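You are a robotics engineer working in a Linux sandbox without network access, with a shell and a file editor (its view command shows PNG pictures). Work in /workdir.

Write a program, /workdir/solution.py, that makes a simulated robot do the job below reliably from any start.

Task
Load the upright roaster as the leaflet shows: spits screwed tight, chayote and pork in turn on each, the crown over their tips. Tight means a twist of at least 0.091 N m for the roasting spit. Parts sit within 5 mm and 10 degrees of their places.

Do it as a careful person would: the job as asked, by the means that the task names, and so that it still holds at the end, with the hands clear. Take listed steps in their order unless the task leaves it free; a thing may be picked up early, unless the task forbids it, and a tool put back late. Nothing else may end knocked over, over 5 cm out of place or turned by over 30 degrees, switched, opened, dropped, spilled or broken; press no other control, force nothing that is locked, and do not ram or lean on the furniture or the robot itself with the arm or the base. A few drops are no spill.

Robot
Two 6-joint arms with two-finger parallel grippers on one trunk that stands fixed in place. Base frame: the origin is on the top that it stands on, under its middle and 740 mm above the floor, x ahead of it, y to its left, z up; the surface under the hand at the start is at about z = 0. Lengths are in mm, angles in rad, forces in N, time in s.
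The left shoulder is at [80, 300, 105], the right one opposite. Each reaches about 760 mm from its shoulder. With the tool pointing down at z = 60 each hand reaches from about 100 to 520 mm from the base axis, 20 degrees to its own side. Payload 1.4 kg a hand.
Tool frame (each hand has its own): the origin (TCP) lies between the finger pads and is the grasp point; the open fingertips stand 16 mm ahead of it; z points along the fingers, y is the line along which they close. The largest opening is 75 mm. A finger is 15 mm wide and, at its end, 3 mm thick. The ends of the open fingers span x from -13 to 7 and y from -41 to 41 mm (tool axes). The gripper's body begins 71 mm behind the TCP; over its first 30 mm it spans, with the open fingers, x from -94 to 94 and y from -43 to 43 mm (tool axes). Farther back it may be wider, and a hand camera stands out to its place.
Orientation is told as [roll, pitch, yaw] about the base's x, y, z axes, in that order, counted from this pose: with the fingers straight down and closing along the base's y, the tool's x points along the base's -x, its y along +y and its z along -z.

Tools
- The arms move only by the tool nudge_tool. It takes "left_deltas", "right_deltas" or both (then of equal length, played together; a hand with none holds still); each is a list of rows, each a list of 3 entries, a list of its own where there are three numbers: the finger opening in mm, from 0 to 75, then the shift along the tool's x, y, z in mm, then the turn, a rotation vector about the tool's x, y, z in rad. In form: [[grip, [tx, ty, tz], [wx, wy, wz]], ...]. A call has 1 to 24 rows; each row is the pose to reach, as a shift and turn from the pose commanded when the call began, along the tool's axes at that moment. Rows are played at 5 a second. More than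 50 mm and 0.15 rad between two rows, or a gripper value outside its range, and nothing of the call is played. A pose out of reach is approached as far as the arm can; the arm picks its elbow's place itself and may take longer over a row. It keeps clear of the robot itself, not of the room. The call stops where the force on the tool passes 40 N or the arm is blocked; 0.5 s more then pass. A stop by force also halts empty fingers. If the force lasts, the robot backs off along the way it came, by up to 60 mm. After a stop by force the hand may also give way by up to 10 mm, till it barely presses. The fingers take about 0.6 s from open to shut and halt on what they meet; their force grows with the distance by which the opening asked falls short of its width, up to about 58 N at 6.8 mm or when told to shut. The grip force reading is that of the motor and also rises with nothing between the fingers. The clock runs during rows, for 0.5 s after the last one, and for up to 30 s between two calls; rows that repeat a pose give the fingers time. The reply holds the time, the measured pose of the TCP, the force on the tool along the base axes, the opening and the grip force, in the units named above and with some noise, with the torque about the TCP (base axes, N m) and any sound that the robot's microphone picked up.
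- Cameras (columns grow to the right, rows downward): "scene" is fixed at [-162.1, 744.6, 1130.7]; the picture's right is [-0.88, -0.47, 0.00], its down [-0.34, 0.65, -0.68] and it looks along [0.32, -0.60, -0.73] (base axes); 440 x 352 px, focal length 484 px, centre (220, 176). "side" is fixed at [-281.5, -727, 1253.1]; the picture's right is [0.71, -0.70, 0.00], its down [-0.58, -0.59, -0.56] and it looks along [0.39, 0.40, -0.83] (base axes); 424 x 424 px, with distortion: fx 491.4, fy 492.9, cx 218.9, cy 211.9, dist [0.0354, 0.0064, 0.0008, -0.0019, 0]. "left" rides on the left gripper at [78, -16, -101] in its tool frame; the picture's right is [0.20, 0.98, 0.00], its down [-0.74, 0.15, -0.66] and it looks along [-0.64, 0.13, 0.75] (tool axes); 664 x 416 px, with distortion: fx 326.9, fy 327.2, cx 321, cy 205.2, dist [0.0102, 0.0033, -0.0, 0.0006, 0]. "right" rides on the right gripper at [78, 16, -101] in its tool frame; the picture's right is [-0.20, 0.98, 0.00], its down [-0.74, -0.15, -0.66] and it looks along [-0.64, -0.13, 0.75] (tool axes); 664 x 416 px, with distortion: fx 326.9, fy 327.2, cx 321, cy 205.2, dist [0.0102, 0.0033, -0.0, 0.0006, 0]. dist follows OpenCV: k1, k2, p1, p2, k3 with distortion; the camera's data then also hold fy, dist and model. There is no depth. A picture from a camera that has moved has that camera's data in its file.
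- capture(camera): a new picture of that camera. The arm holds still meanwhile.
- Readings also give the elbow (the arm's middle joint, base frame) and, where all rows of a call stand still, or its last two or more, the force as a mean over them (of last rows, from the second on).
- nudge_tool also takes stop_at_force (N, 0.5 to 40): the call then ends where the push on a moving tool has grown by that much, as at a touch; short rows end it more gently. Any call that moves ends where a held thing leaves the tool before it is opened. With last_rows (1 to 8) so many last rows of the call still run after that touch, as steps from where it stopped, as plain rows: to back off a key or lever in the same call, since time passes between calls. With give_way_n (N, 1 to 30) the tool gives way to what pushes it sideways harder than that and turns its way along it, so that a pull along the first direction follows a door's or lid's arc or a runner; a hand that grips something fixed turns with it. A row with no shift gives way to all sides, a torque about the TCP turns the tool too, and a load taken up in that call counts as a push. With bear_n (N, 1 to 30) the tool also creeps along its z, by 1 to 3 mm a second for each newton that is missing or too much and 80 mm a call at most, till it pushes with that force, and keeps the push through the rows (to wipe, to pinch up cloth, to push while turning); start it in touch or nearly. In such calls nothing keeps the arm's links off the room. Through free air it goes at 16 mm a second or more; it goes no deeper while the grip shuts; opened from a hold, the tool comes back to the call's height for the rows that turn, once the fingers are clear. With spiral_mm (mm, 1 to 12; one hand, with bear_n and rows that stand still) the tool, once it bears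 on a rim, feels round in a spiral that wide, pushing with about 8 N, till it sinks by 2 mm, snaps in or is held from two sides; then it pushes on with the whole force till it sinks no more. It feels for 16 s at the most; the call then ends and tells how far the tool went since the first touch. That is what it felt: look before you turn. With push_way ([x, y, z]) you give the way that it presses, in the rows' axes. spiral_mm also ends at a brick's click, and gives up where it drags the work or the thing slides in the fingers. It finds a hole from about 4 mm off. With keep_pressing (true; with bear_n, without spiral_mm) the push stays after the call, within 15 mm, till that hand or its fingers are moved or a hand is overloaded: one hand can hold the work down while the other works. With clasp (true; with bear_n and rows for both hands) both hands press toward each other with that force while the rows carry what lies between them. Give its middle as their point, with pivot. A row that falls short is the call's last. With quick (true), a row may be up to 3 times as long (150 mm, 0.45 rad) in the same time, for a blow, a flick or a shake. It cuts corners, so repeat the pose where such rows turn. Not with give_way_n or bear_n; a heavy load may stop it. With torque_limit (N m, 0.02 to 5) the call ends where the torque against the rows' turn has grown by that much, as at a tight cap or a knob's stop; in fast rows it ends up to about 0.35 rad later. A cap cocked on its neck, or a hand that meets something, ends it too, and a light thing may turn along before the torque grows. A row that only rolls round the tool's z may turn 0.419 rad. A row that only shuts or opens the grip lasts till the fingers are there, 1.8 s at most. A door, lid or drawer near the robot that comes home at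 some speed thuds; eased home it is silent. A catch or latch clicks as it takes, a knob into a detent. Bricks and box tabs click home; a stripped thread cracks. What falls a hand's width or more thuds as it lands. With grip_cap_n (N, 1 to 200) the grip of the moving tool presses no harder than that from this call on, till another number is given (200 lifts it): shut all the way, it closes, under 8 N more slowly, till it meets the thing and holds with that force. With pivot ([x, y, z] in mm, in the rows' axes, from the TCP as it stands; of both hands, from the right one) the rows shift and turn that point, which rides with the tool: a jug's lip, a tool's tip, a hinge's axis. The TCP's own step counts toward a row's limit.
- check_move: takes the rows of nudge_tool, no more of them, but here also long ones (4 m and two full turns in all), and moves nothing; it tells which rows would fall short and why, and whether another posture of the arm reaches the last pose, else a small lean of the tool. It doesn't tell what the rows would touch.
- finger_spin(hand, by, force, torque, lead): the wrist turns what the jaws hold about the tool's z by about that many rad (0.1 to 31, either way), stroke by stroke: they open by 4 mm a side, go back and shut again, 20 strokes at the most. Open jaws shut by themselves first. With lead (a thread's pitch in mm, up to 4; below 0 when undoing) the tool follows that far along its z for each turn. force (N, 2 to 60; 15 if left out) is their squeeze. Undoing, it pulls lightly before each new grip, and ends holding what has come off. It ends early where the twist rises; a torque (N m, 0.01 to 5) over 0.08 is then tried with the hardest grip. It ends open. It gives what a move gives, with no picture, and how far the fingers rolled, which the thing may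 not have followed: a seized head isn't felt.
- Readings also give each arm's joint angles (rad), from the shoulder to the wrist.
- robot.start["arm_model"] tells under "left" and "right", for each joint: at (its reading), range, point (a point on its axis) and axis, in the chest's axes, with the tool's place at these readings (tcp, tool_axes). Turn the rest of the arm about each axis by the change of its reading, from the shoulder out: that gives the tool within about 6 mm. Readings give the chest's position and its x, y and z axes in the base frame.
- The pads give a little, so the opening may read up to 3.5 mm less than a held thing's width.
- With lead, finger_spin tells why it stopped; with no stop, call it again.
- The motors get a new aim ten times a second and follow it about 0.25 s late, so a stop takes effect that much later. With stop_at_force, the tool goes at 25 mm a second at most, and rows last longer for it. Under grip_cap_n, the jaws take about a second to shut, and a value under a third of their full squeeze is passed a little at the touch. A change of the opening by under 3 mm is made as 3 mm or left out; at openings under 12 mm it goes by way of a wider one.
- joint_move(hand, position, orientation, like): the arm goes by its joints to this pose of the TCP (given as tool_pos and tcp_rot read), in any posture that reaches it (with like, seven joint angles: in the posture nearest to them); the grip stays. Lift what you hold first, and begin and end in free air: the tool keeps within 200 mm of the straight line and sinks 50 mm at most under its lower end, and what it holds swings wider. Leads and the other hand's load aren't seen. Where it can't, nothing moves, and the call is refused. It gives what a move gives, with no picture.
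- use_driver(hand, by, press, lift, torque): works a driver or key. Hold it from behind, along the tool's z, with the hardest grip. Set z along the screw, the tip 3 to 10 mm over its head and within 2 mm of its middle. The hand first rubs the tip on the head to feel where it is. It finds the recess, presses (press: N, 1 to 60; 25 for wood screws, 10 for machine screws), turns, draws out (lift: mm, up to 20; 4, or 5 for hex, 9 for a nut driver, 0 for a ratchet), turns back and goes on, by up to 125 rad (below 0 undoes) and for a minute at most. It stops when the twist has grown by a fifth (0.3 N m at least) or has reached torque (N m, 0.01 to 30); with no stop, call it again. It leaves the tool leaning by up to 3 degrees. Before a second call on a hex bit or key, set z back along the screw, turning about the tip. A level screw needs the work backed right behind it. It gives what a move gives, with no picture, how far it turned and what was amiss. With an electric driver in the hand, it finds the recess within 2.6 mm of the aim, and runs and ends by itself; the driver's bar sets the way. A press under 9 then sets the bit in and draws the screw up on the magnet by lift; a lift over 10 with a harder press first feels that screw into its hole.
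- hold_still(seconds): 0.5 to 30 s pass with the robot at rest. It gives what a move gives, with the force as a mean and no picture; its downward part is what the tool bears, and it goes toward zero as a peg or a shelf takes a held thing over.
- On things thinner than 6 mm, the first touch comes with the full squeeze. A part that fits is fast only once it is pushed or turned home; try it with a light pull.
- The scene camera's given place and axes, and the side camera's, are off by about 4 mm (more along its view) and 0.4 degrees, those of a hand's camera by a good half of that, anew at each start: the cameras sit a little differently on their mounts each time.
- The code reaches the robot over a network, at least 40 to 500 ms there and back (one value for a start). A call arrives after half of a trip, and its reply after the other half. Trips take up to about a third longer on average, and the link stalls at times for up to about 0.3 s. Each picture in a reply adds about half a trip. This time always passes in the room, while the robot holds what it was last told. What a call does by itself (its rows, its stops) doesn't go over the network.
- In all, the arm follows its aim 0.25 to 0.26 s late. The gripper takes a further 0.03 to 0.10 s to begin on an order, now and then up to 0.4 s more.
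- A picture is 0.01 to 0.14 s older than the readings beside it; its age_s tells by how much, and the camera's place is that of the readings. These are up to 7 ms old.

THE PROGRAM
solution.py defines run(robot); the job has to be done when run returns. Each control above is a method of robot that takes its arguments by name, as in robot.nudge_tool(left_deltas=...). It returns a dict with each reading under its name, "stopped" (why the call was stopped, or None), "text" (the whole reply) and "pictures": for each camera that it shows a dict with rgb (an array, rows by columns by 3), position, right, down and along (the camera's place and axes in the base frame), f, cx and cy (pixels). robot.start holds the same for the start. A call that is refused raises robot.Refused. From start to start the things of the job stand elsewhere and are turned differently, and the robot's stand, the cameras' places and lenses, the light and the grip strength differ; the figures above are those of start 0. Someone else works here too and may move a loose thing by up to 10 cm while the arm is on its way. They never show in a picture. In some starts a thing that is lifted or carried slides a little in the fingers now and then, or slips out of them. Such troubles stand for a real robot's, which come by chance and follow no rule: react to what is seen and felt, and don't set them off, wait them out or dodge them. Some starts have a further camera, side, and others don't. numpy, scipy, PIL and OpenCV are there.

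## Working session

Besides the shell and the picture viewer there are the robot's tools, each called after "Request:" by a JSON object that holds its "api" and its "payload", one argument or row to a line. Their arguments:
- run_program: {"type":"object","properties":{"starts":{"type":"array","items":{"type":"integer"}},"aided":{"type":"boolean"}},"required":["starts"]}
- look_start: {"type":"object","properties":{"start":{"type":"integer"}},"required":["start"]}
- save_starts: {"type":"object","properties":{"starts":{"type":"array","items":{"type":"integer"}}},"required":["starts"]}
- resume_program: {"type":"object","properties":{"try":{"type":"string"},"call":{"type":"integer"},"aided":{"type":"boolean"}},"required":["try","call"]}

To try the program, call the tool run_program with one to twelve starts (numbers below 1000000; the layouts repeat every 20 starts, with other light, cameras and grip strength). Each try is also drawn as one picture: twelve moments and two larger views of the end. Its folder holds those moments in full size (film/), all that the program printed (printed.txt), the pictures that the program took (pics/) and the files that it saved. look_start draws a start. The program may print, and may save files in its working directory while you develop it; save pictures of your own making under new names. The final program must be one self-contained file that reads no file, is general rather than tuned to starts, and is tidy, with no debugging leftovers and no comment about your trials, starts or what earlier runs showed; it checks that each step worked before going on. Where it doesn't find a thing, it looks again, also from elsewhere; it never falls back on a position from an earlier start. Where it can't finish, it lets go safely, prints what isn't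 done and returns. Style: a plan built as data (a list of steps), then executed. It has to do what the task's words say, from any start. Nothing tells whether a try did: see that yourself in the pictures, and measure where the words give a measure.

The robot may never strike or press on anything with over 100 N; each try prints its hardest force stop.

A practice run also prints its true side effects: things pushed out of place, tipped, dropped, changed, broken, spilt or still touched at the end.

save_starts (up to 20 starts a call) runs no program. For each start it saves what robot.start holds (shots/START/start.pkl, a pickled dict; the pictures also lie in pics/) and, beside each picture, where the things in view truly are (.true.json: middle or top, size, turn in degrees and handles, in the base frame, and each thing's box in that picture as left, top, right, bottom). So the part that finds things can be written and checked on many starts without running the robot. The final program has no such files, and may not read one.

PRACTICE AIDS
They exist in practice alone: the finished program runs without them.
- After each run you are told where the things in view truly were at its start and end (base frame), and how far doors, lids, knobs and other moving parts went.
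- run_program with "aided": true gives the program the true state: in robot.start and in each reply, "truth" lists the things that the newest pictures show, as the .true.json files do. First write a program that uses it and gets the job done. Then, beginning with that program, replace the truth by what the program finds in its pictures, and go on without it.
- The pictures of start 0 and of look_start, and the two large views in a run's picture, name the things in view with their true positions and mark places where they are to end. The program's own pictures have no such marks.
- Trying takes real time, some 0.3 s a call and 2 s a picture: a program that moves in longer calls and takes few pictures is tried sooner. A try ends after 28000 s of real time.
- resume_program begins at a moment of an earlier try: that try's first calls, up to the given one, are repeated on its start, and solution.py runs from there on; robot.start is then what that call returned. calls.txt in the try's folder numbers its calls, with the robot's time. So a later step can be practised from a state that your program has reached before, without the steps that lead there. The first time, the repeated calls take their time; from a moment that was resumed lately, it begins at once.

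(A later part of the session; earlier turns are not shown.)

View /workdir/v/sc0.png

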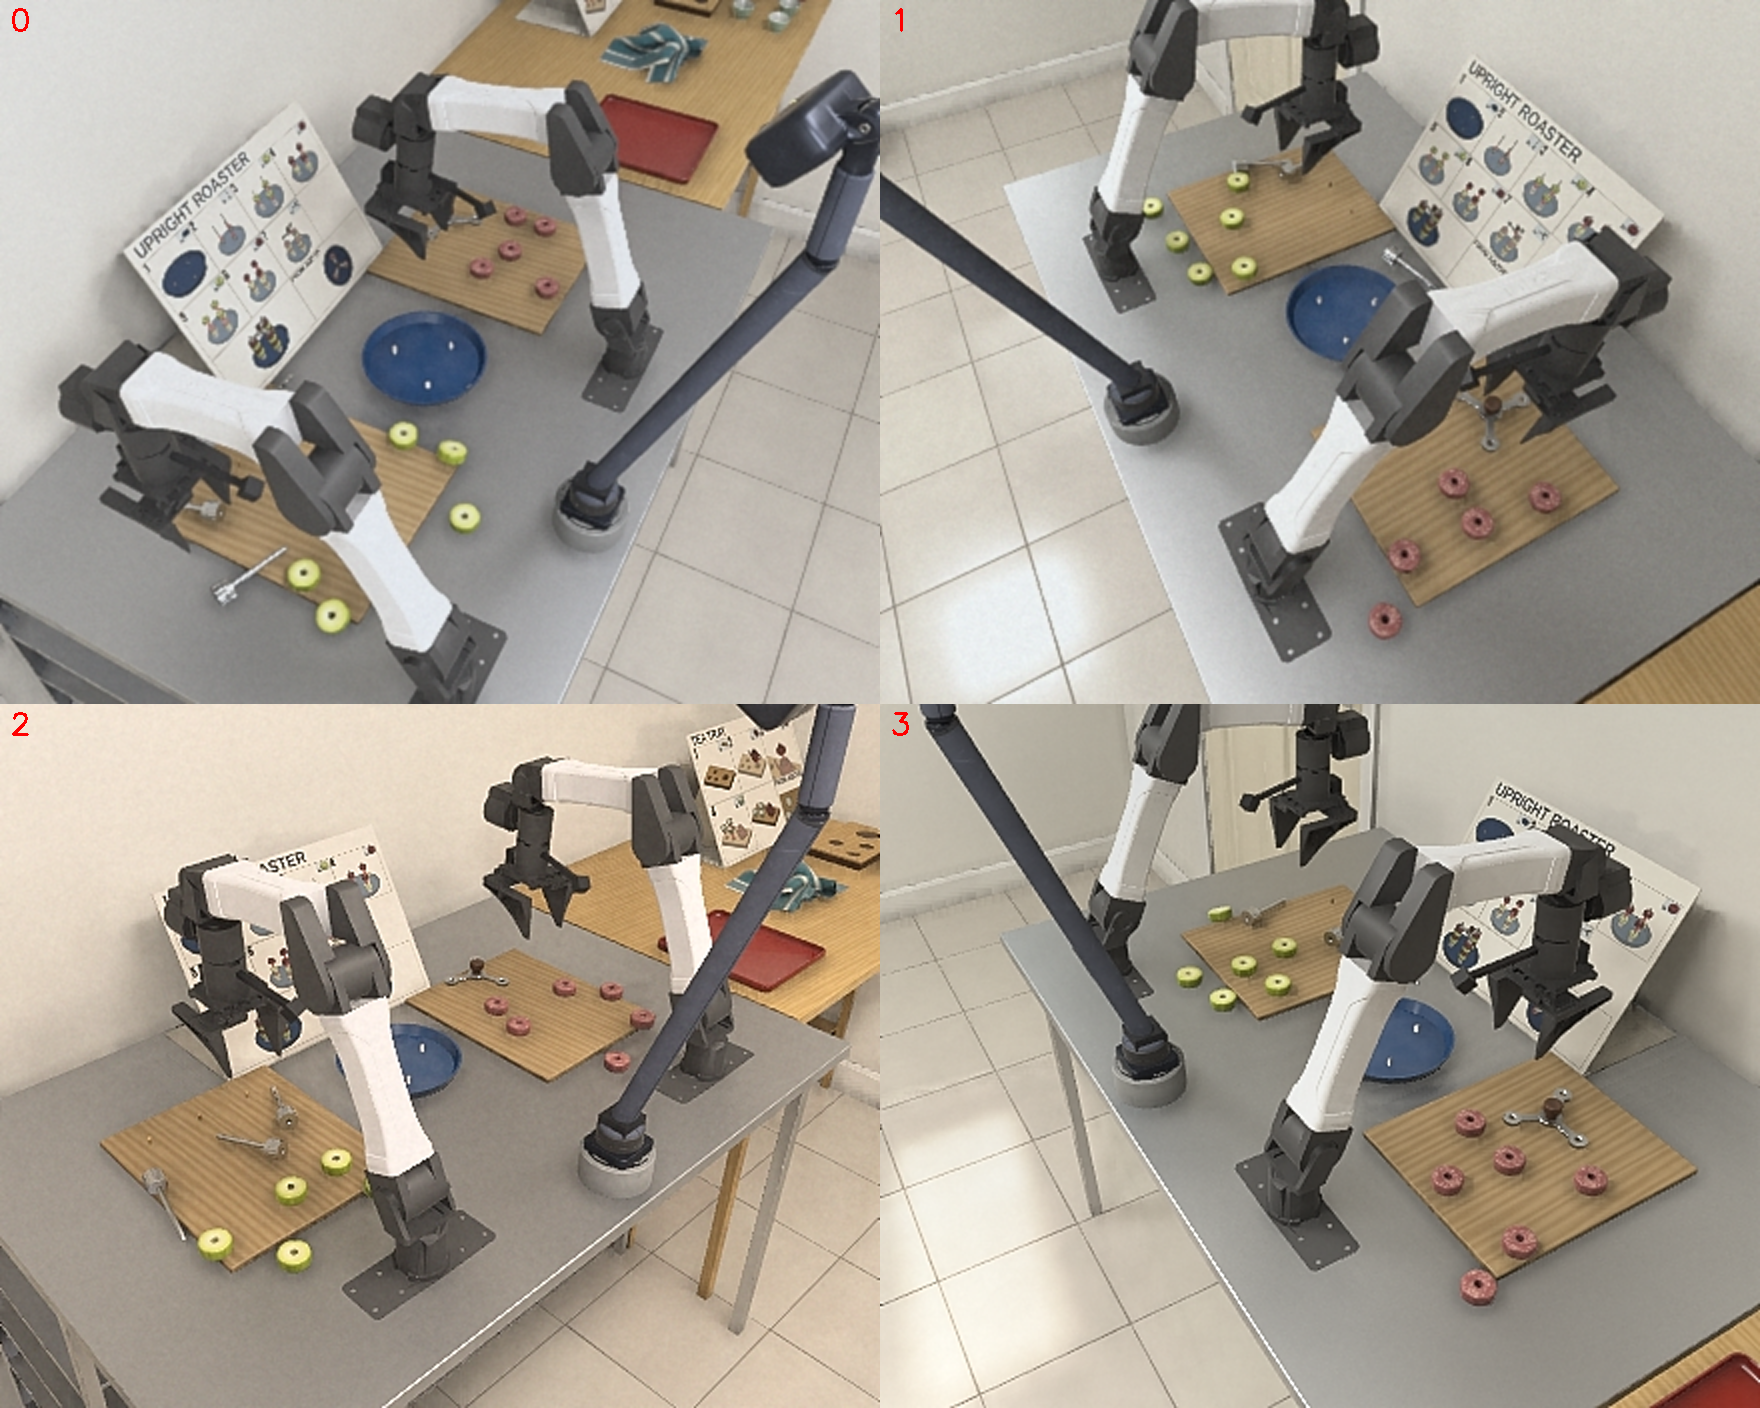

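View /workdir/v/sc4.png

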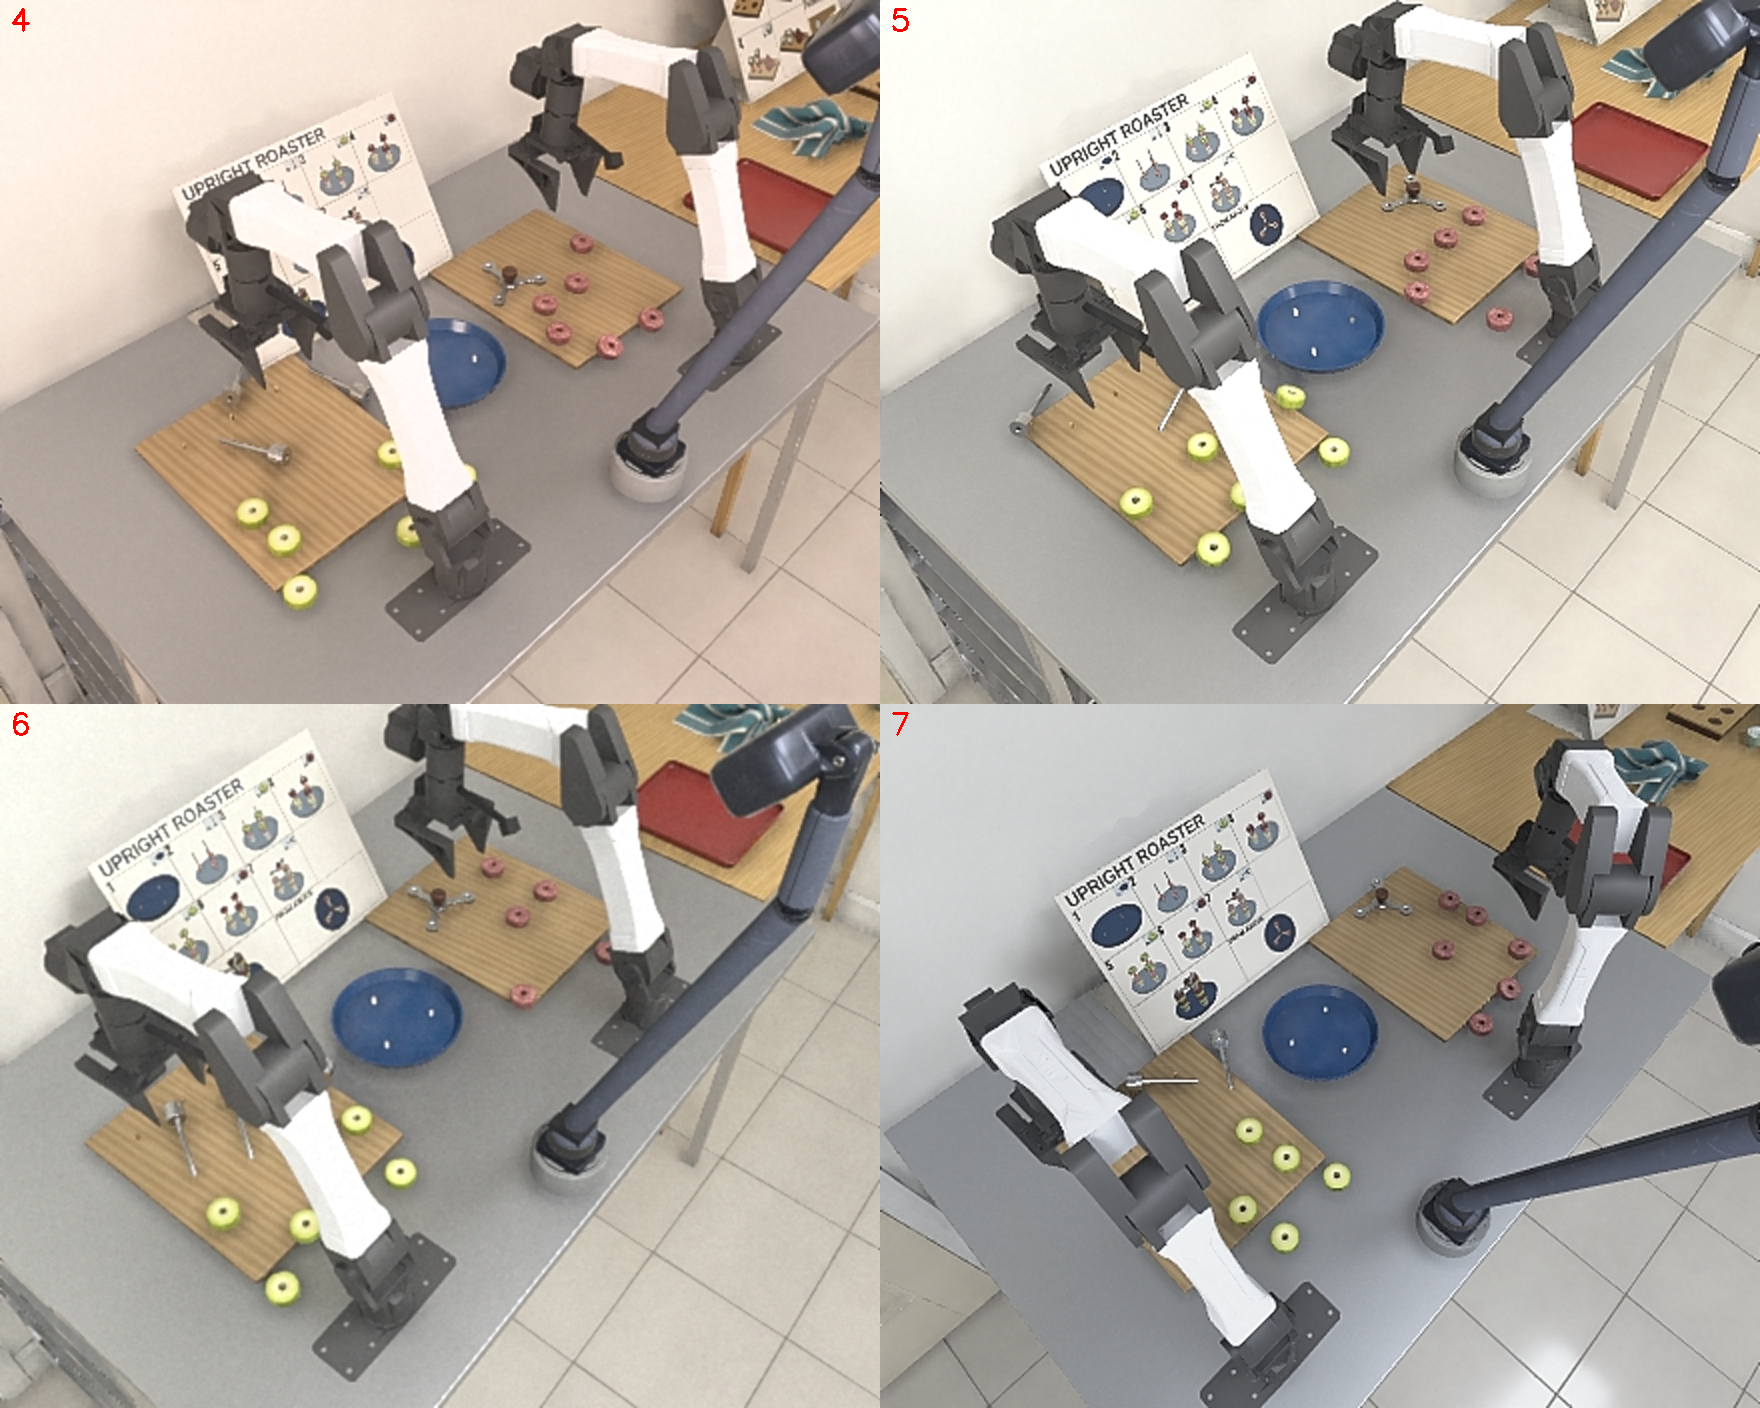

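View /workdir/v/sc12.png

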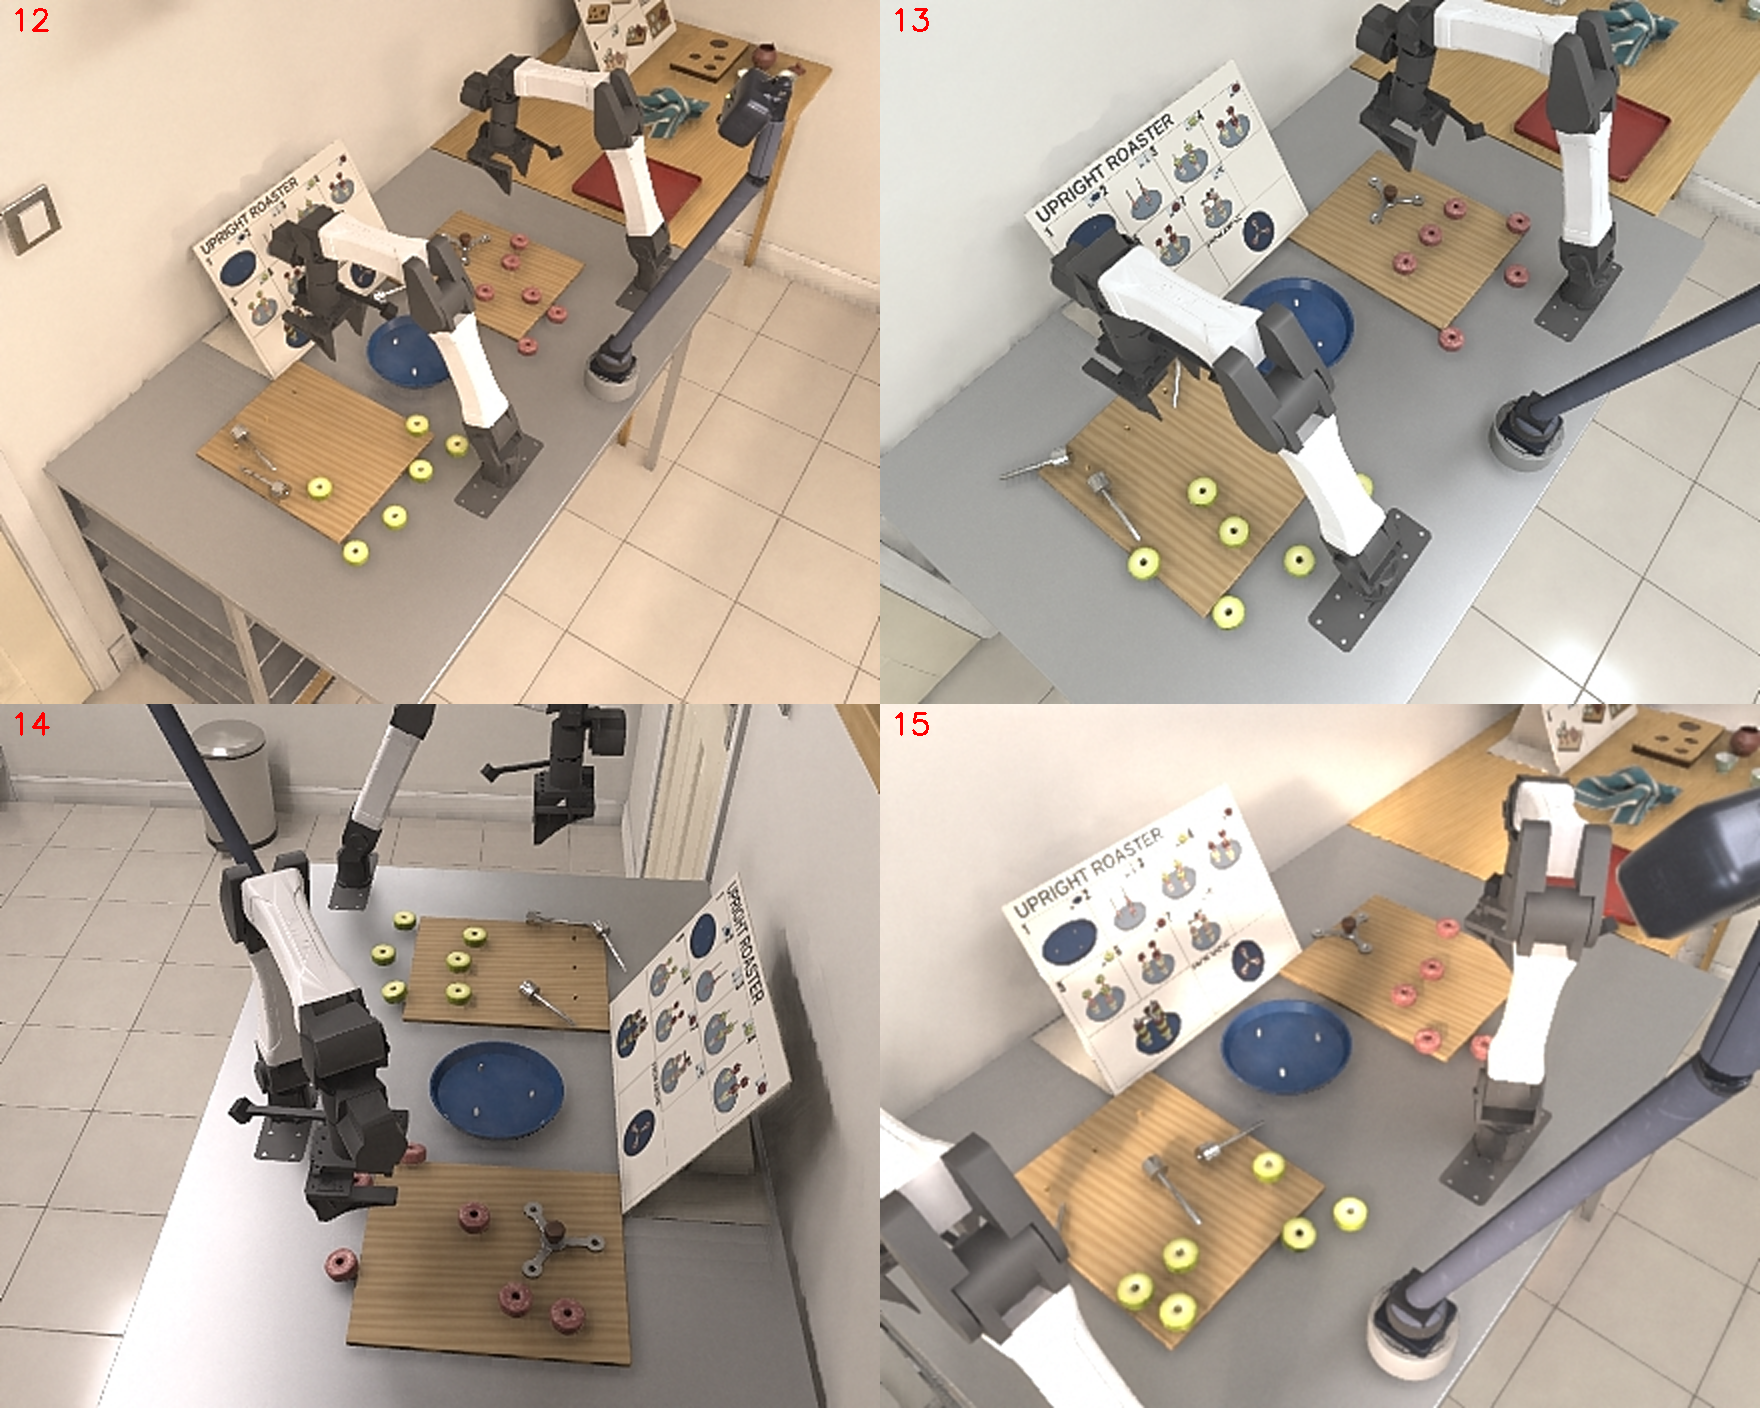

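```bash
cd /workdir; python3 - <<'E'
import json
for s in range(20):
    t=json.load(open(f'shots/{s}/pics/000_scene.true.json'))['things']
    f=lambda n:' '.join('(%d,%d,%d%s)'%(*o['centre'],(' t%d'%o['tilt'] if o['tilt'] else '')+(' y%d'%o['yaw'] if n in('roasting spit','roaster foot','roaster crown') else '')) for o in t if o['name']==n)
    print(s,'foot',f('roaster foot'),'crown',f('roaster crown'),'spits',f('roasting spit'))
    print('   ch',f('chayote round'));print('   pk',f('pork round'))
    print('   ',{(o['name'],tuple(o['size'])) for o in t} if s<3 else {o['name'] for o in t}-{'roaster foot','roaster crown','roasting spit','chayote round','pork round'})
E
```

```text
0 foot (337,-151,11 y-86) crown (474,-480,25 y-126) spits (357,283,14 t90 y-21) (495,244,19 t98 y88)
   ch (229,289,16 t22) (292,259,19) (185,215,15 t18) (289,1,19) (214,-7,16 t24) (150,80,9)
   pk (230,-384,19) (348,-377,19) (296,-528,19) (324,-440,19) (174,-543,9) (355,-530,19)
    {('chayote round', (41.0, 39.0, 17.0)), ('roaster crown', (114.0, 102.0, 30.0)), ('roaster foot', (196.0, 196.0, 22.0)), ('roasting spit', (28.0, 28.0, 112.0)), ('pork round', (41.0, 39.0, 17.0))}
1 foot (349,18,11 y-90) crown (455,-240,25 y-96) spits (457,370,20 t97 y71) (387,405,20 t97 y49) (496,49,10 t97 y-111)
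   ch (244,179,19) (324,380,19) (176,211,9) (160,401,9) (275,297,19) (170,300,9)
   pk (156,-415,9) (424,-383,19) (329,-309,19) (217,-361,19) (324,-370,19)
    {('chayote round', (41.0, 39.0, 17.0)), ('roaster crown', (114.0, 102.0, 30.0)), ('roaster foot', (196.0, 196.0, 22.0)), ('roasting spit', (28.0, 28.0, 112.0)), ('pork round', (41.0, 39.0, 17.0))}
2 foot (387,46,11 y-176) crown (509,-249,25 y-135) spits (340,481,15 t103 y128) (371,336,20 t97 y81)
   ch (238,475,19) (253,351,19) (165,412,9) (258,273,19) (180,194,9) (188,258,15 t20)
   pk (199,-327,19) (324,-160,19) (158,-207,9) (393,-180,19) (291,-361,19) (355,-312,19)
    {('chayote round', (41.0, 39.0, 17.0)), ('roaster crown', (114.0, 102.0, 30.0)), ('roaster foot', (196.0, 196.0, 22.0)), ('roasting spit', (28.0, 28.0, 112.0)), ('pork round', (41.0, 39.0, 17.0))}
3 foot (335,-100,11 y-91) crown (438,-346,25 y-59) spits (446,181,20 t97 y83) (357,309,20 t97 y93)
   ch (281,340,15 t21) (174,118,9) (239,171,19) (260,96,19) (156,202,9) (322,184,19)
   pk (236,-377,19) (324,-310,19) (248,-499,19) (324,-390,19) (172,-520,9) (388,-469,19)
    set()
4 foot (344,55,11 y-90) crown (422,-167,25 y-96) spits (533,296,17 t101 y-1) (400,367,20 t97 y2)
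   ch (244,430,19) (307,433,19) (167,191,9) (148,299,9) (176,460,9) (256,235,19)
   pk (262,-122,19) (324,-160,19) (189,-156,15 t22) (324,-240,19) (184,-256,14 t18) (390,-333,19)
    set()
5 foot (344,-45,11 y-90) crown (443,-387,25 y-18) spits (540,341,15 t103 y-17) (395,205,20 t97 y171)
   ch (306,239,19) (303,359,19) (206,257,19) (182,340,14 t17) (172,123,9) (280,92,16 t23)
   pk (151,-244,9) (324,-260,19) (277,-200,19) (324,-340,19) (176,-388,9) (324,-420,19)
    set()
6 foot (338,-52,11 y-97) crown (460,-287,25 y-92) spits (376,231,20 t97 y90) (417,298,20 t97 y92)
   ch (200,290,19) (294,342,19) (167,367,9) (258,129,19) (230,215,19) (161,153,9)
   pk (215,-201,19) (429,-414,19) (169,-469,9) (324,-340,19) (168,-369,9) (324,-420,19)
    set()
7 foot (361,-103,11 y94) crown (492,-394,25 y-10) spits (519,246,17 t101 y3) (475,142,20 t97 y169)
   ch (298,275,19) (155,183,9) (165,65,9) (237,99,19) (225,198,19) (310,107,19)
   pk (176,-309,9) (394,-496,19) (186,-401,15 t18) (324,-390,19) (224,-488,19) (331,-500,19)
    set()
8 foot (365,-171,11 y-176) crown (436,-393,25 y-110) spits (417,273,16 t103 y90) (513,112,14 t90 y-55)
   ch (180,241,14 t16) (180,61,14 t16) (320,240,19) (300,74,19) (225,-12,15 t20) (209,159,19)
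   pk (263,-367,19) (326,-327,19) (221,-503,19) (324,-440,19) (212,-583,15 t19) (419,-537,19)
    set()
9 foot (344,-145,11 y-90) crown (452,-410,25 y-90) spits (519,173,18 t100 y16) (360,347,10 t97 y144)
   ch (221,44,19) (313,-7,16 t24) (301,275,19) (285,119,19) (149,168,9) (215,267,19)
   pk (208,-284,16 t27) (353,-372,19) (299,-433,19) (340,-515,19) (258,-554,19) (432,-545,19)
    set()
10 foot (339,195,11 y11) crown (403,-64,25 y-90) spits (416,620,14 t90 y-97) (289,502,20 t97 y136)
   ch (263,622,19) (107,591,9) (95,458,9) (175,339,15 t22) (257,353,19) (203,459,19)
   pk (126,-166,9) (310,-30,19) (130,-34,9) (293,-113,19) (197,-3,19) (336,-208,19)
    set()
11 foot (344,-45,11 y-90) crown (443,-285,25 y92) spits (514,330,14 t90 y160) (396,273,20 t97 y-165)
   ch (165,272,9) (254,337,19) (233,266,19) (320,262,19) (178,139,9) (252,136,19)
   pk (244,-203,19) (327,-278,19) (164,-231,9) (346,-350,19) (161,-323,9) (421,-446,19)
    set()
12 foot (344,155,11 y-90) crown (457,-167,25 y-87) spits (438,518,20 t97 y109) (384,560,20 t97 y79)
   ch (173,384,9) (165,580,9) (153,488,9) (152,301,9) (290,519,19) (233,310,19)
   pk (239,-107,19) (324,-60,19) (172,-98,9) (329,-172,19) (175,15,9) (349,-240,19)
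    set()
13 foot (392,58,11 y94) crown (445,-275,25 y-114) spits (392,447,20 t97 y108) (534,476,15 t103 y11)
   ch (314,356,19) (147,213,9) (148,346,9) (307,478,19) (241,372,19) (178,455,9)
   pk (162,-262,9) (324,-160,19) (216,-359,19) (324,-240,19) (180,-84,9) (324,-320,19)
    set()
14 foot (355,-252,11 y-91) crown (452,-510,25 y-90) spits (447,170,20 t97 y59) (539,104,15 t103 y-23)
   ch (148,61,9) (302,112,19) (279,39,19) (180,-42,14 t16) (173,164,9) (285,-44,19)
   pk (245,-385,17 t26) (394,-603,19) (179,-569,13 t15) (455,-620,19) (179,-441,14 t15) (337,-487,19)
    set()
15 foot (398,-258,11 y-87) crown (496,-552,25 y-170) spits (404,173,14 t90 y-50) (339,35,20 t97 y109)
   ch (276,159,19) (179,-17,14 t15) (268,94,19) (271,-70,19) (149,-84,9) (219,147,19)
   pk (238,-396,19) (324,-460,19) (168,-448,9) (324,-540,19) (161,-625,9) (364,-652,19)
    set()
16 foot (351,-49,11 y-95) crown (452,-310,25 y-90) spits (457,255,20 t97 y86) (396,273,20 t97 y112)
   ch (153,303,9) (242,350,19) (291,252,19) (156,376,9) (227,128,19) (324,170,19)
   pk (213,-194,19) (324,-217,19) (265,-354,19) (356,-288,19) (317,-448,19) (432,-407,19)
    set()
17 foot (389,-105,11 y8) crown (427,-514,25 y-108) spits (371,268,20 t97 y124) (501,225,18 t99 y-10)
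   ch (277,327,19) (180,49,14 t16) (174,151,9) (151,256,9) (312,141,19) (312,219,19)
   pk (155,-426,9) (324,-310,19) (144,-252,9) (427,-344,19) (175,-359,9) (519,-408,19)
    set()
18 foot (344,-145,11 y-90) crown (452,-410,25 y-90) spits (493,253,18 t99 y50) (379,214,20 t97 y39)
   ch (303,279,19) (268,44,19) (239,291,15 t20) (260,103,19) (179,157,14 t15) (154,228,9)
   pk (315,-422,19) (324,-360,19) (219,-353,19) (467,-512,19) (236,-581,15 t20) (366,-555,19)
    set()
19 foot (363,-47,11 y-23) crown (449,-357,25 y21) spits (430,351,19 t98 y111) (415,266,20 t97 y-144)
   ch (295,153,19) (189,378,15 t22) (242,268,19) (318,294,19) (147,227,9) (207,144,19)
   pk (181,-457,14 t16) (324,-260,19) (211,-302,19) (324,-340,19) (169,-373,9) (331,-461,19)
    set()
```

```bash
cd /workdir; cat > dev.py <<'E'
import numpy as np, cv2, pickle, os
from scipy.spatial.transform import Rotation as Rot
R0=np.diag([-1.,1,-1])
def rpy2R(r): return Rot.from_euler('xyz',r).as_matrix()@R0
def R2rpy(R): return Rot.from_matrix(R@R0).as_euler('xyz')
def rv(v): return Rot.from_rotvec(v).as_matrix()
def lg(R): return Rot.from_matrix(R).as_rotvec()
class Bot:
    def __init__(s,robot):
        s.r=robot; s.last=robot.start; s.log=[('start',{},robot.start)]
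        s.cmd={h:s.pose(h) for h in('left','right')}
        s.grip={h:75. for h in('left','right')}
    def pose(s,h): return np.array(s.last[h+'_tool_pos'],float),rpy2R(s.last[h+'_tcp_rot'])
    def call(s,name,**k):
        o=getattr(s.r,name)(**k); s.log.append((name,k,o))
        if 'left_tool_pos' in o: s.last=o
        return o
    def move(s,h,p,R=None,grip=None,step=40,astep=0.13,hold=0,**k):
        p0,Ra=s.cmd[h]; p=np.array(p,float)
        if R is None: R=Ra
        if grip is not None: s.grip[h]=grip
        n=max(1,int(np.ceil(max(np.linalg.norm(p-p0)/step,np.linalg.norm(lg(Ra.T@R))/astep))))
        w=lg(Ra.T@R)
        path=[(p0+(p-p0)*i/n,Ra@rv(w*i/n)) for i in range(1,n+1)]+[(p,R)]*hold
        while path:
            ch,path=path[:24],path[24:]
            pc,Rc=s.cmd[h]
            rows=[[s.grip[h],list(map(float,Rc.T@(a-pc))),list(map(float,lg(Rc.T@b)))] for a,b in ch]
            o=s.call('nudge_tool',**{h+'_deltas':rows},**k)
            s.cmd[h]=ch[-1]
            if o['stopped']:
                print('STOP',o['stopped']); s.cmd[h]=s.pose(h); break
        return o
    def show(s,h,tag=''):
        p,R=s.pose(h); pc,Rc=s.cmd[h]; o=s.last
        print(tag,h,'t',o['time'],'p',p,'err',np.round(p-pc,1),'rerr',np.round(np.degrees(lg(R@Rc.T)),1),'F',o[h+'_wrist_force'],'T',o[h+'_ft_torque'],'gap',o[h+'_finger_gap'],o[h+'_finger_force'],'q',o[h+'_joint angles'])
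    def cap(s,c): return s.call('capture',camera=c)
    def save(s,n='log.pkl'): pickle.dump(s.log,open(n,'wb'))
E
cat > solution.py <<'E'
import sys,os
sys.path.insert(0,'/workdir')
from dev import *
def run(robot):
    print(os.getcwd(), [a for a in dir(robot) if not a.startswith('_')])
    b=Bot(robot)
    T=robot.start['truth']
    print(T if not isinstance(T,list) else T[:2])
    try:
        o=b.move('right',[330,-200,260],rpy2R([0,-0.7,0]))
        print(o['text'],list(o.keys()),list(o['pictures'].keys()))
        b.show('right'); o=b.cap('right'); print(o['text'],list(o.keys()))
        b.move('right',[420,-150,300],rpy2R([0,-1.3,0])); b.show('right'); b.cap('right')
        b.move('right',[440,-150,200],rpy2R([0,-1.3,0])); b.show('right'); b.cap('right')
        b.move('right',[440,-50,280],rpy2R([0,-1.1,0])); b.show('right'); b.cap('right')
        b.move('right',[440,-230,280],rpy2R([0,-1.1,0])); b.show('right'); b.cap('right')
        b.move('right',[337,-151,150],rpy2R([0,0,0])); b.show('right'); b.cap('right')
        b.move('right',[337,-151,50],rpy2R([0,0,0])); b.show('right'); b.cap('right')
        b.move('right',[400,-400,150],rpy2R([0,0,0])); b.show('right'); b.cap('right')
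        b.move('right',[474,-480,70],rpy2R([0,0,0])); b.show('right'); b.cap('right')
        b.move('left',[357,283,150],rpy2R([0,0,0])); b.show('left'); b.cap('left')
        b.move('left',[357,283,60],rpy2R([0,0,0])); b.show('left'); b.cap('left')
        b.move('left',[357,283,60],rpy2R([0,0,-1.2])); b.show('left'); b.cap('left')
        b.move('left',[357,283,60],rpy2R([0,0,1.2])); b.show('left'); b.cap('left')
    finally:
        b.save()
E
```

```text
(no output)
```

Request:
{"api": "run_program", "payload": {
  "starts": [0],
  "aided": true
}}

```text
start 0: the program ran to its end; ended at 28 s after 26 calls; force stops 0; side effects: none; picture: runs/002_start0/film.png
truly, at the start (base frame, mm): roaster foot middle [337.0, -151.0, 11.0], turned -86.0 degrees; chayote round middle [229.0, 289.0, 16.0], turned 97.0 degrees; pork round middle [230.0, -384.0, 19.0], turned -176.0 degrees; chayote round middle [292.0, 259.0, 19.0], turned -178.0 degrees; pork round middle [348.0, -377.0, 19.0], turned -114.0 degrees; chayote round middle [185.0, 215.0, 15.0], turned 36.0 degrees; pork round middle [296.0, -528.0, 19.0], turned 178.0 degrees; chayote round middle [289.0, 1.0, 19.0], turned -79.0 degrees; pork round middle [324.0, -440.0, 19.0], turned -90.0 degrees; chayote round middle [214.0, -7.0, 16.0], turned -135.0 degrees; pork round middle [174.0, -543.0, 9.0], turned 22.0 degrees; chayote round middle [150.0, 80.0, 9.0], turned 163.0 degrees; pork round middle [355.0, -530.0, 19.0], turned 178.0 degrees; roaster crown middle [474.0, -480.0, 25.0], turned -126.0 degrees; roasting spit middle [357.0, 283.0, 14.0], turned -21.0 degrees; roasting spit middle [495.0, 244.0, 19.0], turned 88.0 degrees
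truly, at the end (base frame, mm): roaster foot middle [337.0, -151.0, 11.0], turned -86.0 degrees; chayote round middle [229.0, 289.0, 16.0], turned 97.0 degrees; pork round middle [230.0, -384.0, 19.0], turned -176.0 degrees; chayote round middle [292.0, 259.0, 19.0], turned -178.0 degrees; pork round middle [348.0, -377.0, 19.0], turned -114.0 degrees; chayote round middle [185.0, 215.0, 15.0], turned 36.0 degrees; pork round middle [296.0, -528.0, 19.0], turned 178.0 degrees; chayote round middle [289.0, 1.0, 19.0], turned -79.0 degrees; pork round middle [324.0, -440.0, 19.0], turned -90.0 degrees; chayote round middle [214.0, -7.0, 16.0], turned -135.0 degrees; pork round middle [174.0, -543.0, 9.0], turned 22.0 degrees; chayote round middle [150.0, 80.0, 9.0], turned 163.0 degrees; pork round middle [355.0, -530.0, 19.0], turned 178.0 degrees; roaster crown middle [474.0, -480.0, 25.0], turned -126.0 degrees; roasting spit middle [357.0, 283.0, 14.0], turned -21.0 degrees; roasting spit middle [495.0, 244.0, 19.0], turned 88.0 degrees
hest position', 'chest axes', 'truth', 'pictures'] []
 right t 1.8 p [ 325.4 -198.6  257.4] err [-4.6  1.4 -2.6] rerr [0.1 1.4 1.8] F [0.6, 0.6, 0.9] T [0.0, 0.01, 0.02] gap 74.9 0.0 q [0.468, -0.265, 0.0, 1.604, 1.173, 1.836, 0.349]
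taken ['stopped', 'text', 'taken', 'truth', 'pictures']
 right t 3.9 p [ 416.9 -149.6  295.9] err [-3.1  0.4 -4.1] rerr [0.2 1.3 0.3] F [0.7, 0.2, 1.2] T [-0.01, 0.07, 0.02] gap 74.9 0.0 q [0.618, -0.298, 0.0, 1.894, 0.328, 2.154, 0.204]
 right t 5.4 p [ 436.2 -153.1  194. ] err [-3.8 -3.1 -6. ] rerr [-1.1  1.9 -0.5] F [-1.1, 1.4, 1.2] T [-0.03, 0.01, -0.06] gap 74.9 0.1 q [0.576, -0.234, 0.0, 2.244, -0.077, 2.133, 0.178]
 right t 7.1 p [443.3 -42.9 287.7] err [3.3 7.1 7.7] rerr [ 1.4 -2.2  1.3] F [-0.9, -1.2, -2.3] T [-0.01, -0.03, 0.0] gap 74.9 0.1 q [0.785, 0.113, 0.0, 1.417, 0.602, 2.239, 0.4]
 right t 9.0 p [ 438.3 -234.   279.1] err [-1.7 -4.  -0.9] rerr [-0.2  0.6 -2.1] F [1.6, 0.4, 1.9] T [0.02, 0.03, -0.03] gap 74.9 0.2 q [0.276, -0.251, 0.0, 1.782, 0.543, 1.847, 0.145]
 right t 11.7 p [ 343.  -151.9  149.2] err [ 6.  -0.9 -0.8] rerr [-0.4 -1.5  0.6] F [-2.3, -1.2, -1.8] T [-0.02, 0.0, -0.01] gap 74.9 0.0 q [0.435, 0.325, 0.0, 1.346, 1.449, 1.588, 0.424]
 right t 13.2 p [ 332.4 -155.3   53.5] err [-4.6 -4.3  3.5] rerr [-0.9  1.   0.3] F [-0.4, -0.7, 1.1] T [-0.07, -0.03, 0.02] gap 74.9 0.1 q [0.433, 0.342, 0.0, 1.71, 1.11, 1.578, 0.428]
 right t 15.6 p [ 400.7 -395.2  148.2] err [ 0.7  4.8 -1.8] rerr [-0.8 -1.3 -1. ] F [-3.0, 0.6, -1.7] T [-0.04, -0.04, -0.03] gap 74.9 0.0 q [-0.241, 0.487, 0.0, 1.121, 1.51, 1.58, -0.223]
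 right t 17.3 p [ 467.9 -472.7   67. ] err [-6.1  7.3 -3. ] rerr [-0.4  0.3 -0.7] F [2.3, -0.8, 0.6] T [-0.03, 0.04, -0.04] gap 74.9 0.1 q [-0.363, 0.97, 0.0, 0.63, 1.545, 1.58, -0.351]
 left t 18.8 p [360.7 284.5 148.4] err [ 3.7  1.5 -1.6] rerr [-0.4 -0.4 -0.4] F [3.0, 0.7, 0.3] T [-0.02, -0.03, -0.01] gap 74.9 0.0 q [0.044, 0.279, 0.0, 1.412, 1.443, 1.564, 0.035]
 left t 20.3 p [351.8 284.1  65.2] err [-5.2  1.1  5.2] rerr [-0.3  1.3 -0.4] F [-0.5, 1.4, 2.1] T [-0.01, 0.05, -0.06] gap 74.9 0.1 q [0.045, 0.288, 0.0, 1.738, 1.138, 1.564, 0.038]
 left t 23.2 p [354.4 282.4  59.6] err [-2.6 -0.6 -0.4] rerr [-0.1  0.6  1.8] F [2.4, 0.3, 0.8] T [0.0, 0.01, 0.0] gap 74.9 0.1 q [0.182, 0.211, 0.0, 1.855, 1.086, 1.566, -0.986]
 left t 27.9 p [354.  282.8  59.6] err [-3.  -0.2 -0.4] rerr [-0.2  0.8 -2. ] F [3.8, 0.4, 0.5] T [-0.03, 0.0, -0.03] gap 74.9 0.1 q [-0.077, 0.197, 0.0, 1.871, 1.087, 1.569, 1.089]
```

```bash
cd /workdir; ls -R runs | head -70; head -c 2500 runs/002_start0/printed.txt; cat runs/002_start0/calls.txt | head -5 | cut -c1-300
```

```text
runs:
002_start0

runs/002_start0:
calls.txt
film
film.png
log.pkl
pics
printed.txt
solution.py

runs/002_start0/film:
00_0s.png
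01_0s.png
02_5s.png
03_5s.png
04_12s.png
05_12s.png
06_17s.png
07_17s.png
08_23s.png
09_23s.png
10_28s.png
11_28s.png

runs/002_start0/pics:
000_left.json
000_left.png
000_right.json
000_right.png
000_scene.json
000_scene.png
000_side.json
000_side.png
002_right.json
002_right.png
004_right.json
004_right.png
007_right.json
007_right.png
009_right.json
009_right.png
011_right.json
011_right.png
014_right.json
014_right.png
016_right.json
016_right.png
018_right.json
018_right.png
021_right.json
021_right.png
023_left.json
023_left.png
025_left.json
025_left.png
028_left.json
028_left.png
030_left.json
030_left.png
/workdir/runs/002_start0 ['Refused', 'start']
[{'name': 'roaster foot', 'centre': [337.0, -151.0, 11.0], 'size': [196.0, 196.0, 22.0], 'yaw': -86.0, 'tilt': 0, 'foot_top_z': [0.0, 22.0]}, {'name': 'chayote round', 'centre': [229.0, 289.0, 16.0], 'size': [41.0, 39.0, 17.0], 'yaw': 97.0, 'tilt': 22, 'foot_top_z': [-1.0, 32.0]}]
time: 1.8
left_tool_pos: [400.1, 296.5, 122.0]
left_tcp_rot: [-0.007, -0.009, 0.009]
left_wrist_force: [0.2, 0.7, -1.4]
left_ft_torque: [0.02, 0.01, -0.02]
left_finger_gap: 74.9
left_finger_force: 0.2
left_joint angles: [0.005, 0.431, 0.0, 1.309, 1.393, 1.564, 0.014]
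left_elbow: [190.1, 298.8, 344.9]
right_tool_pos: [325.4, -198.6, 257.4]
right_tcp_rot: [0.003, -0.675, 0.03]
right_wrist_force: [0.6, 0.6, 0.9]
right_ft_torque: [0.0, 0.01, 0.02]
right_finger_gap: 74.9
right_finger_force: 0.0
right_joint angles: [0.468, -0.265, 0.0, 1.604, 1.173, 1.836, 0.349]
right_elbow: [15.8, -322.0, 359.9]
right joints allow a turn about the tool's z of: [1.745, -2.618]
chest position: [-0.1, -0.0, 105.0]
chest axes: [[1.0, 0.0, 0.0], [0.0, 1.0, 0.0], [0.0, 0.0, 1.0]] ['stopped', 'text', 'time', 'left_tool_pos', 'left_tcp_rot', 'left_wrist_force', 'left_ft_torque', 'left_finger_gap', 'left_finger_force', 'left_joint angles', 'left_elbow', 'right_tool_pos', 'right_tcp_rot', 'right_wrist_force', 'right_ft_torque', 'right_finger_gap', 'right_finger_force', 'right_joint angles', 'right_elbow', "right joints allow a turn about the tool's z of", 'chest position', 'chest axes', 'truth', 'pictures'] []
 right t 1.8 p [ 325.4 -198.6  257.4] err [-4.6  1.4 -2.6] rerr [0.1 1.4 1.8] F [0.6, 0.6, 0.9] T [0.0, 0.01, 0.02] gap 74.9 0.0 q [0.468, -0.265, 0.0, 1.604, 1.173, 1.836, 0.349]
taken ['stopped', 'text', 'taken', 'truth', 'pictures']
 right t 3.9 p [ 416.9 -149.6  295.9] err [-3.1  0.4 -4.1] rerr [0.2 1.3 0.3] F [0.7, 0.2, 1.2] T [-0.01, 0.07, 0.02] gap 74.9 0.0 q [0.618, -0.298, 0.0, 1.894, 0.328, 2.154, 0.204]
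 right t 5.4 p [ 436.2 -153.1  194. ] err [-3.8 -3.1 -6. ] rerr [-1.1  1.9 -0.5] F [-1.1, 1.4, 1.2] T [-0.03, 0.01, -0.06] gap 74.9 0.1 q [0.576, -0.234, 0.0, 2.244, -0.077, 2.133, 0.178]
 right t 7.1 p [443.3 -42.9 287.7] err [3.3 7.1 7.7] rerr [ 1.4 -2.2  1.3] F [-0.9, -1.2, -2.3] T [-0.01, -0.03, 0.0] gap 74.9 0.1 q [0.785, 0.113, 0.0, 1.417, 0.602, 2.239, 0.4]
 right t 9.0 p [ 438.3 -234.   279.1] err [-1.7 -4.  -0.9] rerr [-0.2  0.6 -2.1] F [1.6, 0.4, 1.9] T [0.02, 0.03, -0.03] gap 74.9 0.2 q [0.276, -0.251, 0.0, 1.782, 0.543, 1.847, 0.145]
 ri1 1.8 s nudge_tool
2 2.0 s capture
3 3.9 s nudge_tool
4 4.1 s capture
5 5.4 s nudge_tool
```

```bash
cd /workdir; cat > mont.py <<'E'
import sys,cv2,numpy as np
# mont.py out cols scale files...
out,cols,s=sys.argv[1],int(sys.argv[2]),float(sys.argv[3])
ims=[]
for f in sys.argv[4:]:
    im=cv2.resize(cv2.imread(f),None,fx=s,fy=s,interpolation=cv2.INTER_CUBIC if s>1 else cv2.INTER_AREA)
    cv2.putText(im,f.split('/')[-1][:-4],(4,14),0,.5,(0,0,255),1); ims.append(im)
H=max(i.shape[0] for i in ims);W=max(i.shape[1] for i in ims)
ims=[cv2.copyMakeBorder(i,0,H-i.shape[0],0,W-i.shape[1],0) for i in ims]
while len(ims)%cols: ims.append(np.zeros_like(ims[0]))
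cv2.imwrite(out,np.vstack([np.hstack(ims[i:i+cols]) for i in range(0,len(ims),cols)]))
E
P=runs/002_start0/pics; python3 - <<'E'
import cv2,numpy as np
P='/workdir/runs/002_start0/pics/'
ims=[cv2.resize(cv2.rotate(cv2.imread(P+f'{n:03d}_right.png'),cv2.ROTATE_180),None,fx=1.4,fy=1.4,interpolation=cv2.INTER_CUBIC) for n in (4,7,9,11)]
cv2.imwrite('/workdir/v/a.png',np.vstack([np.hstack(ims[:2]),np.hstack(ims[2:])]))
E
python3 mont.py v/b.png 2 1.3 $P/014_right.png $P/016_right.png $P/018_right.png $P/021_right.png;  python3 mont.py v/c.png 2 1.3 $P/023_left.png $P/025_left.png $P/028_left.png $P/030_left.png
```

```text
(no output)
```

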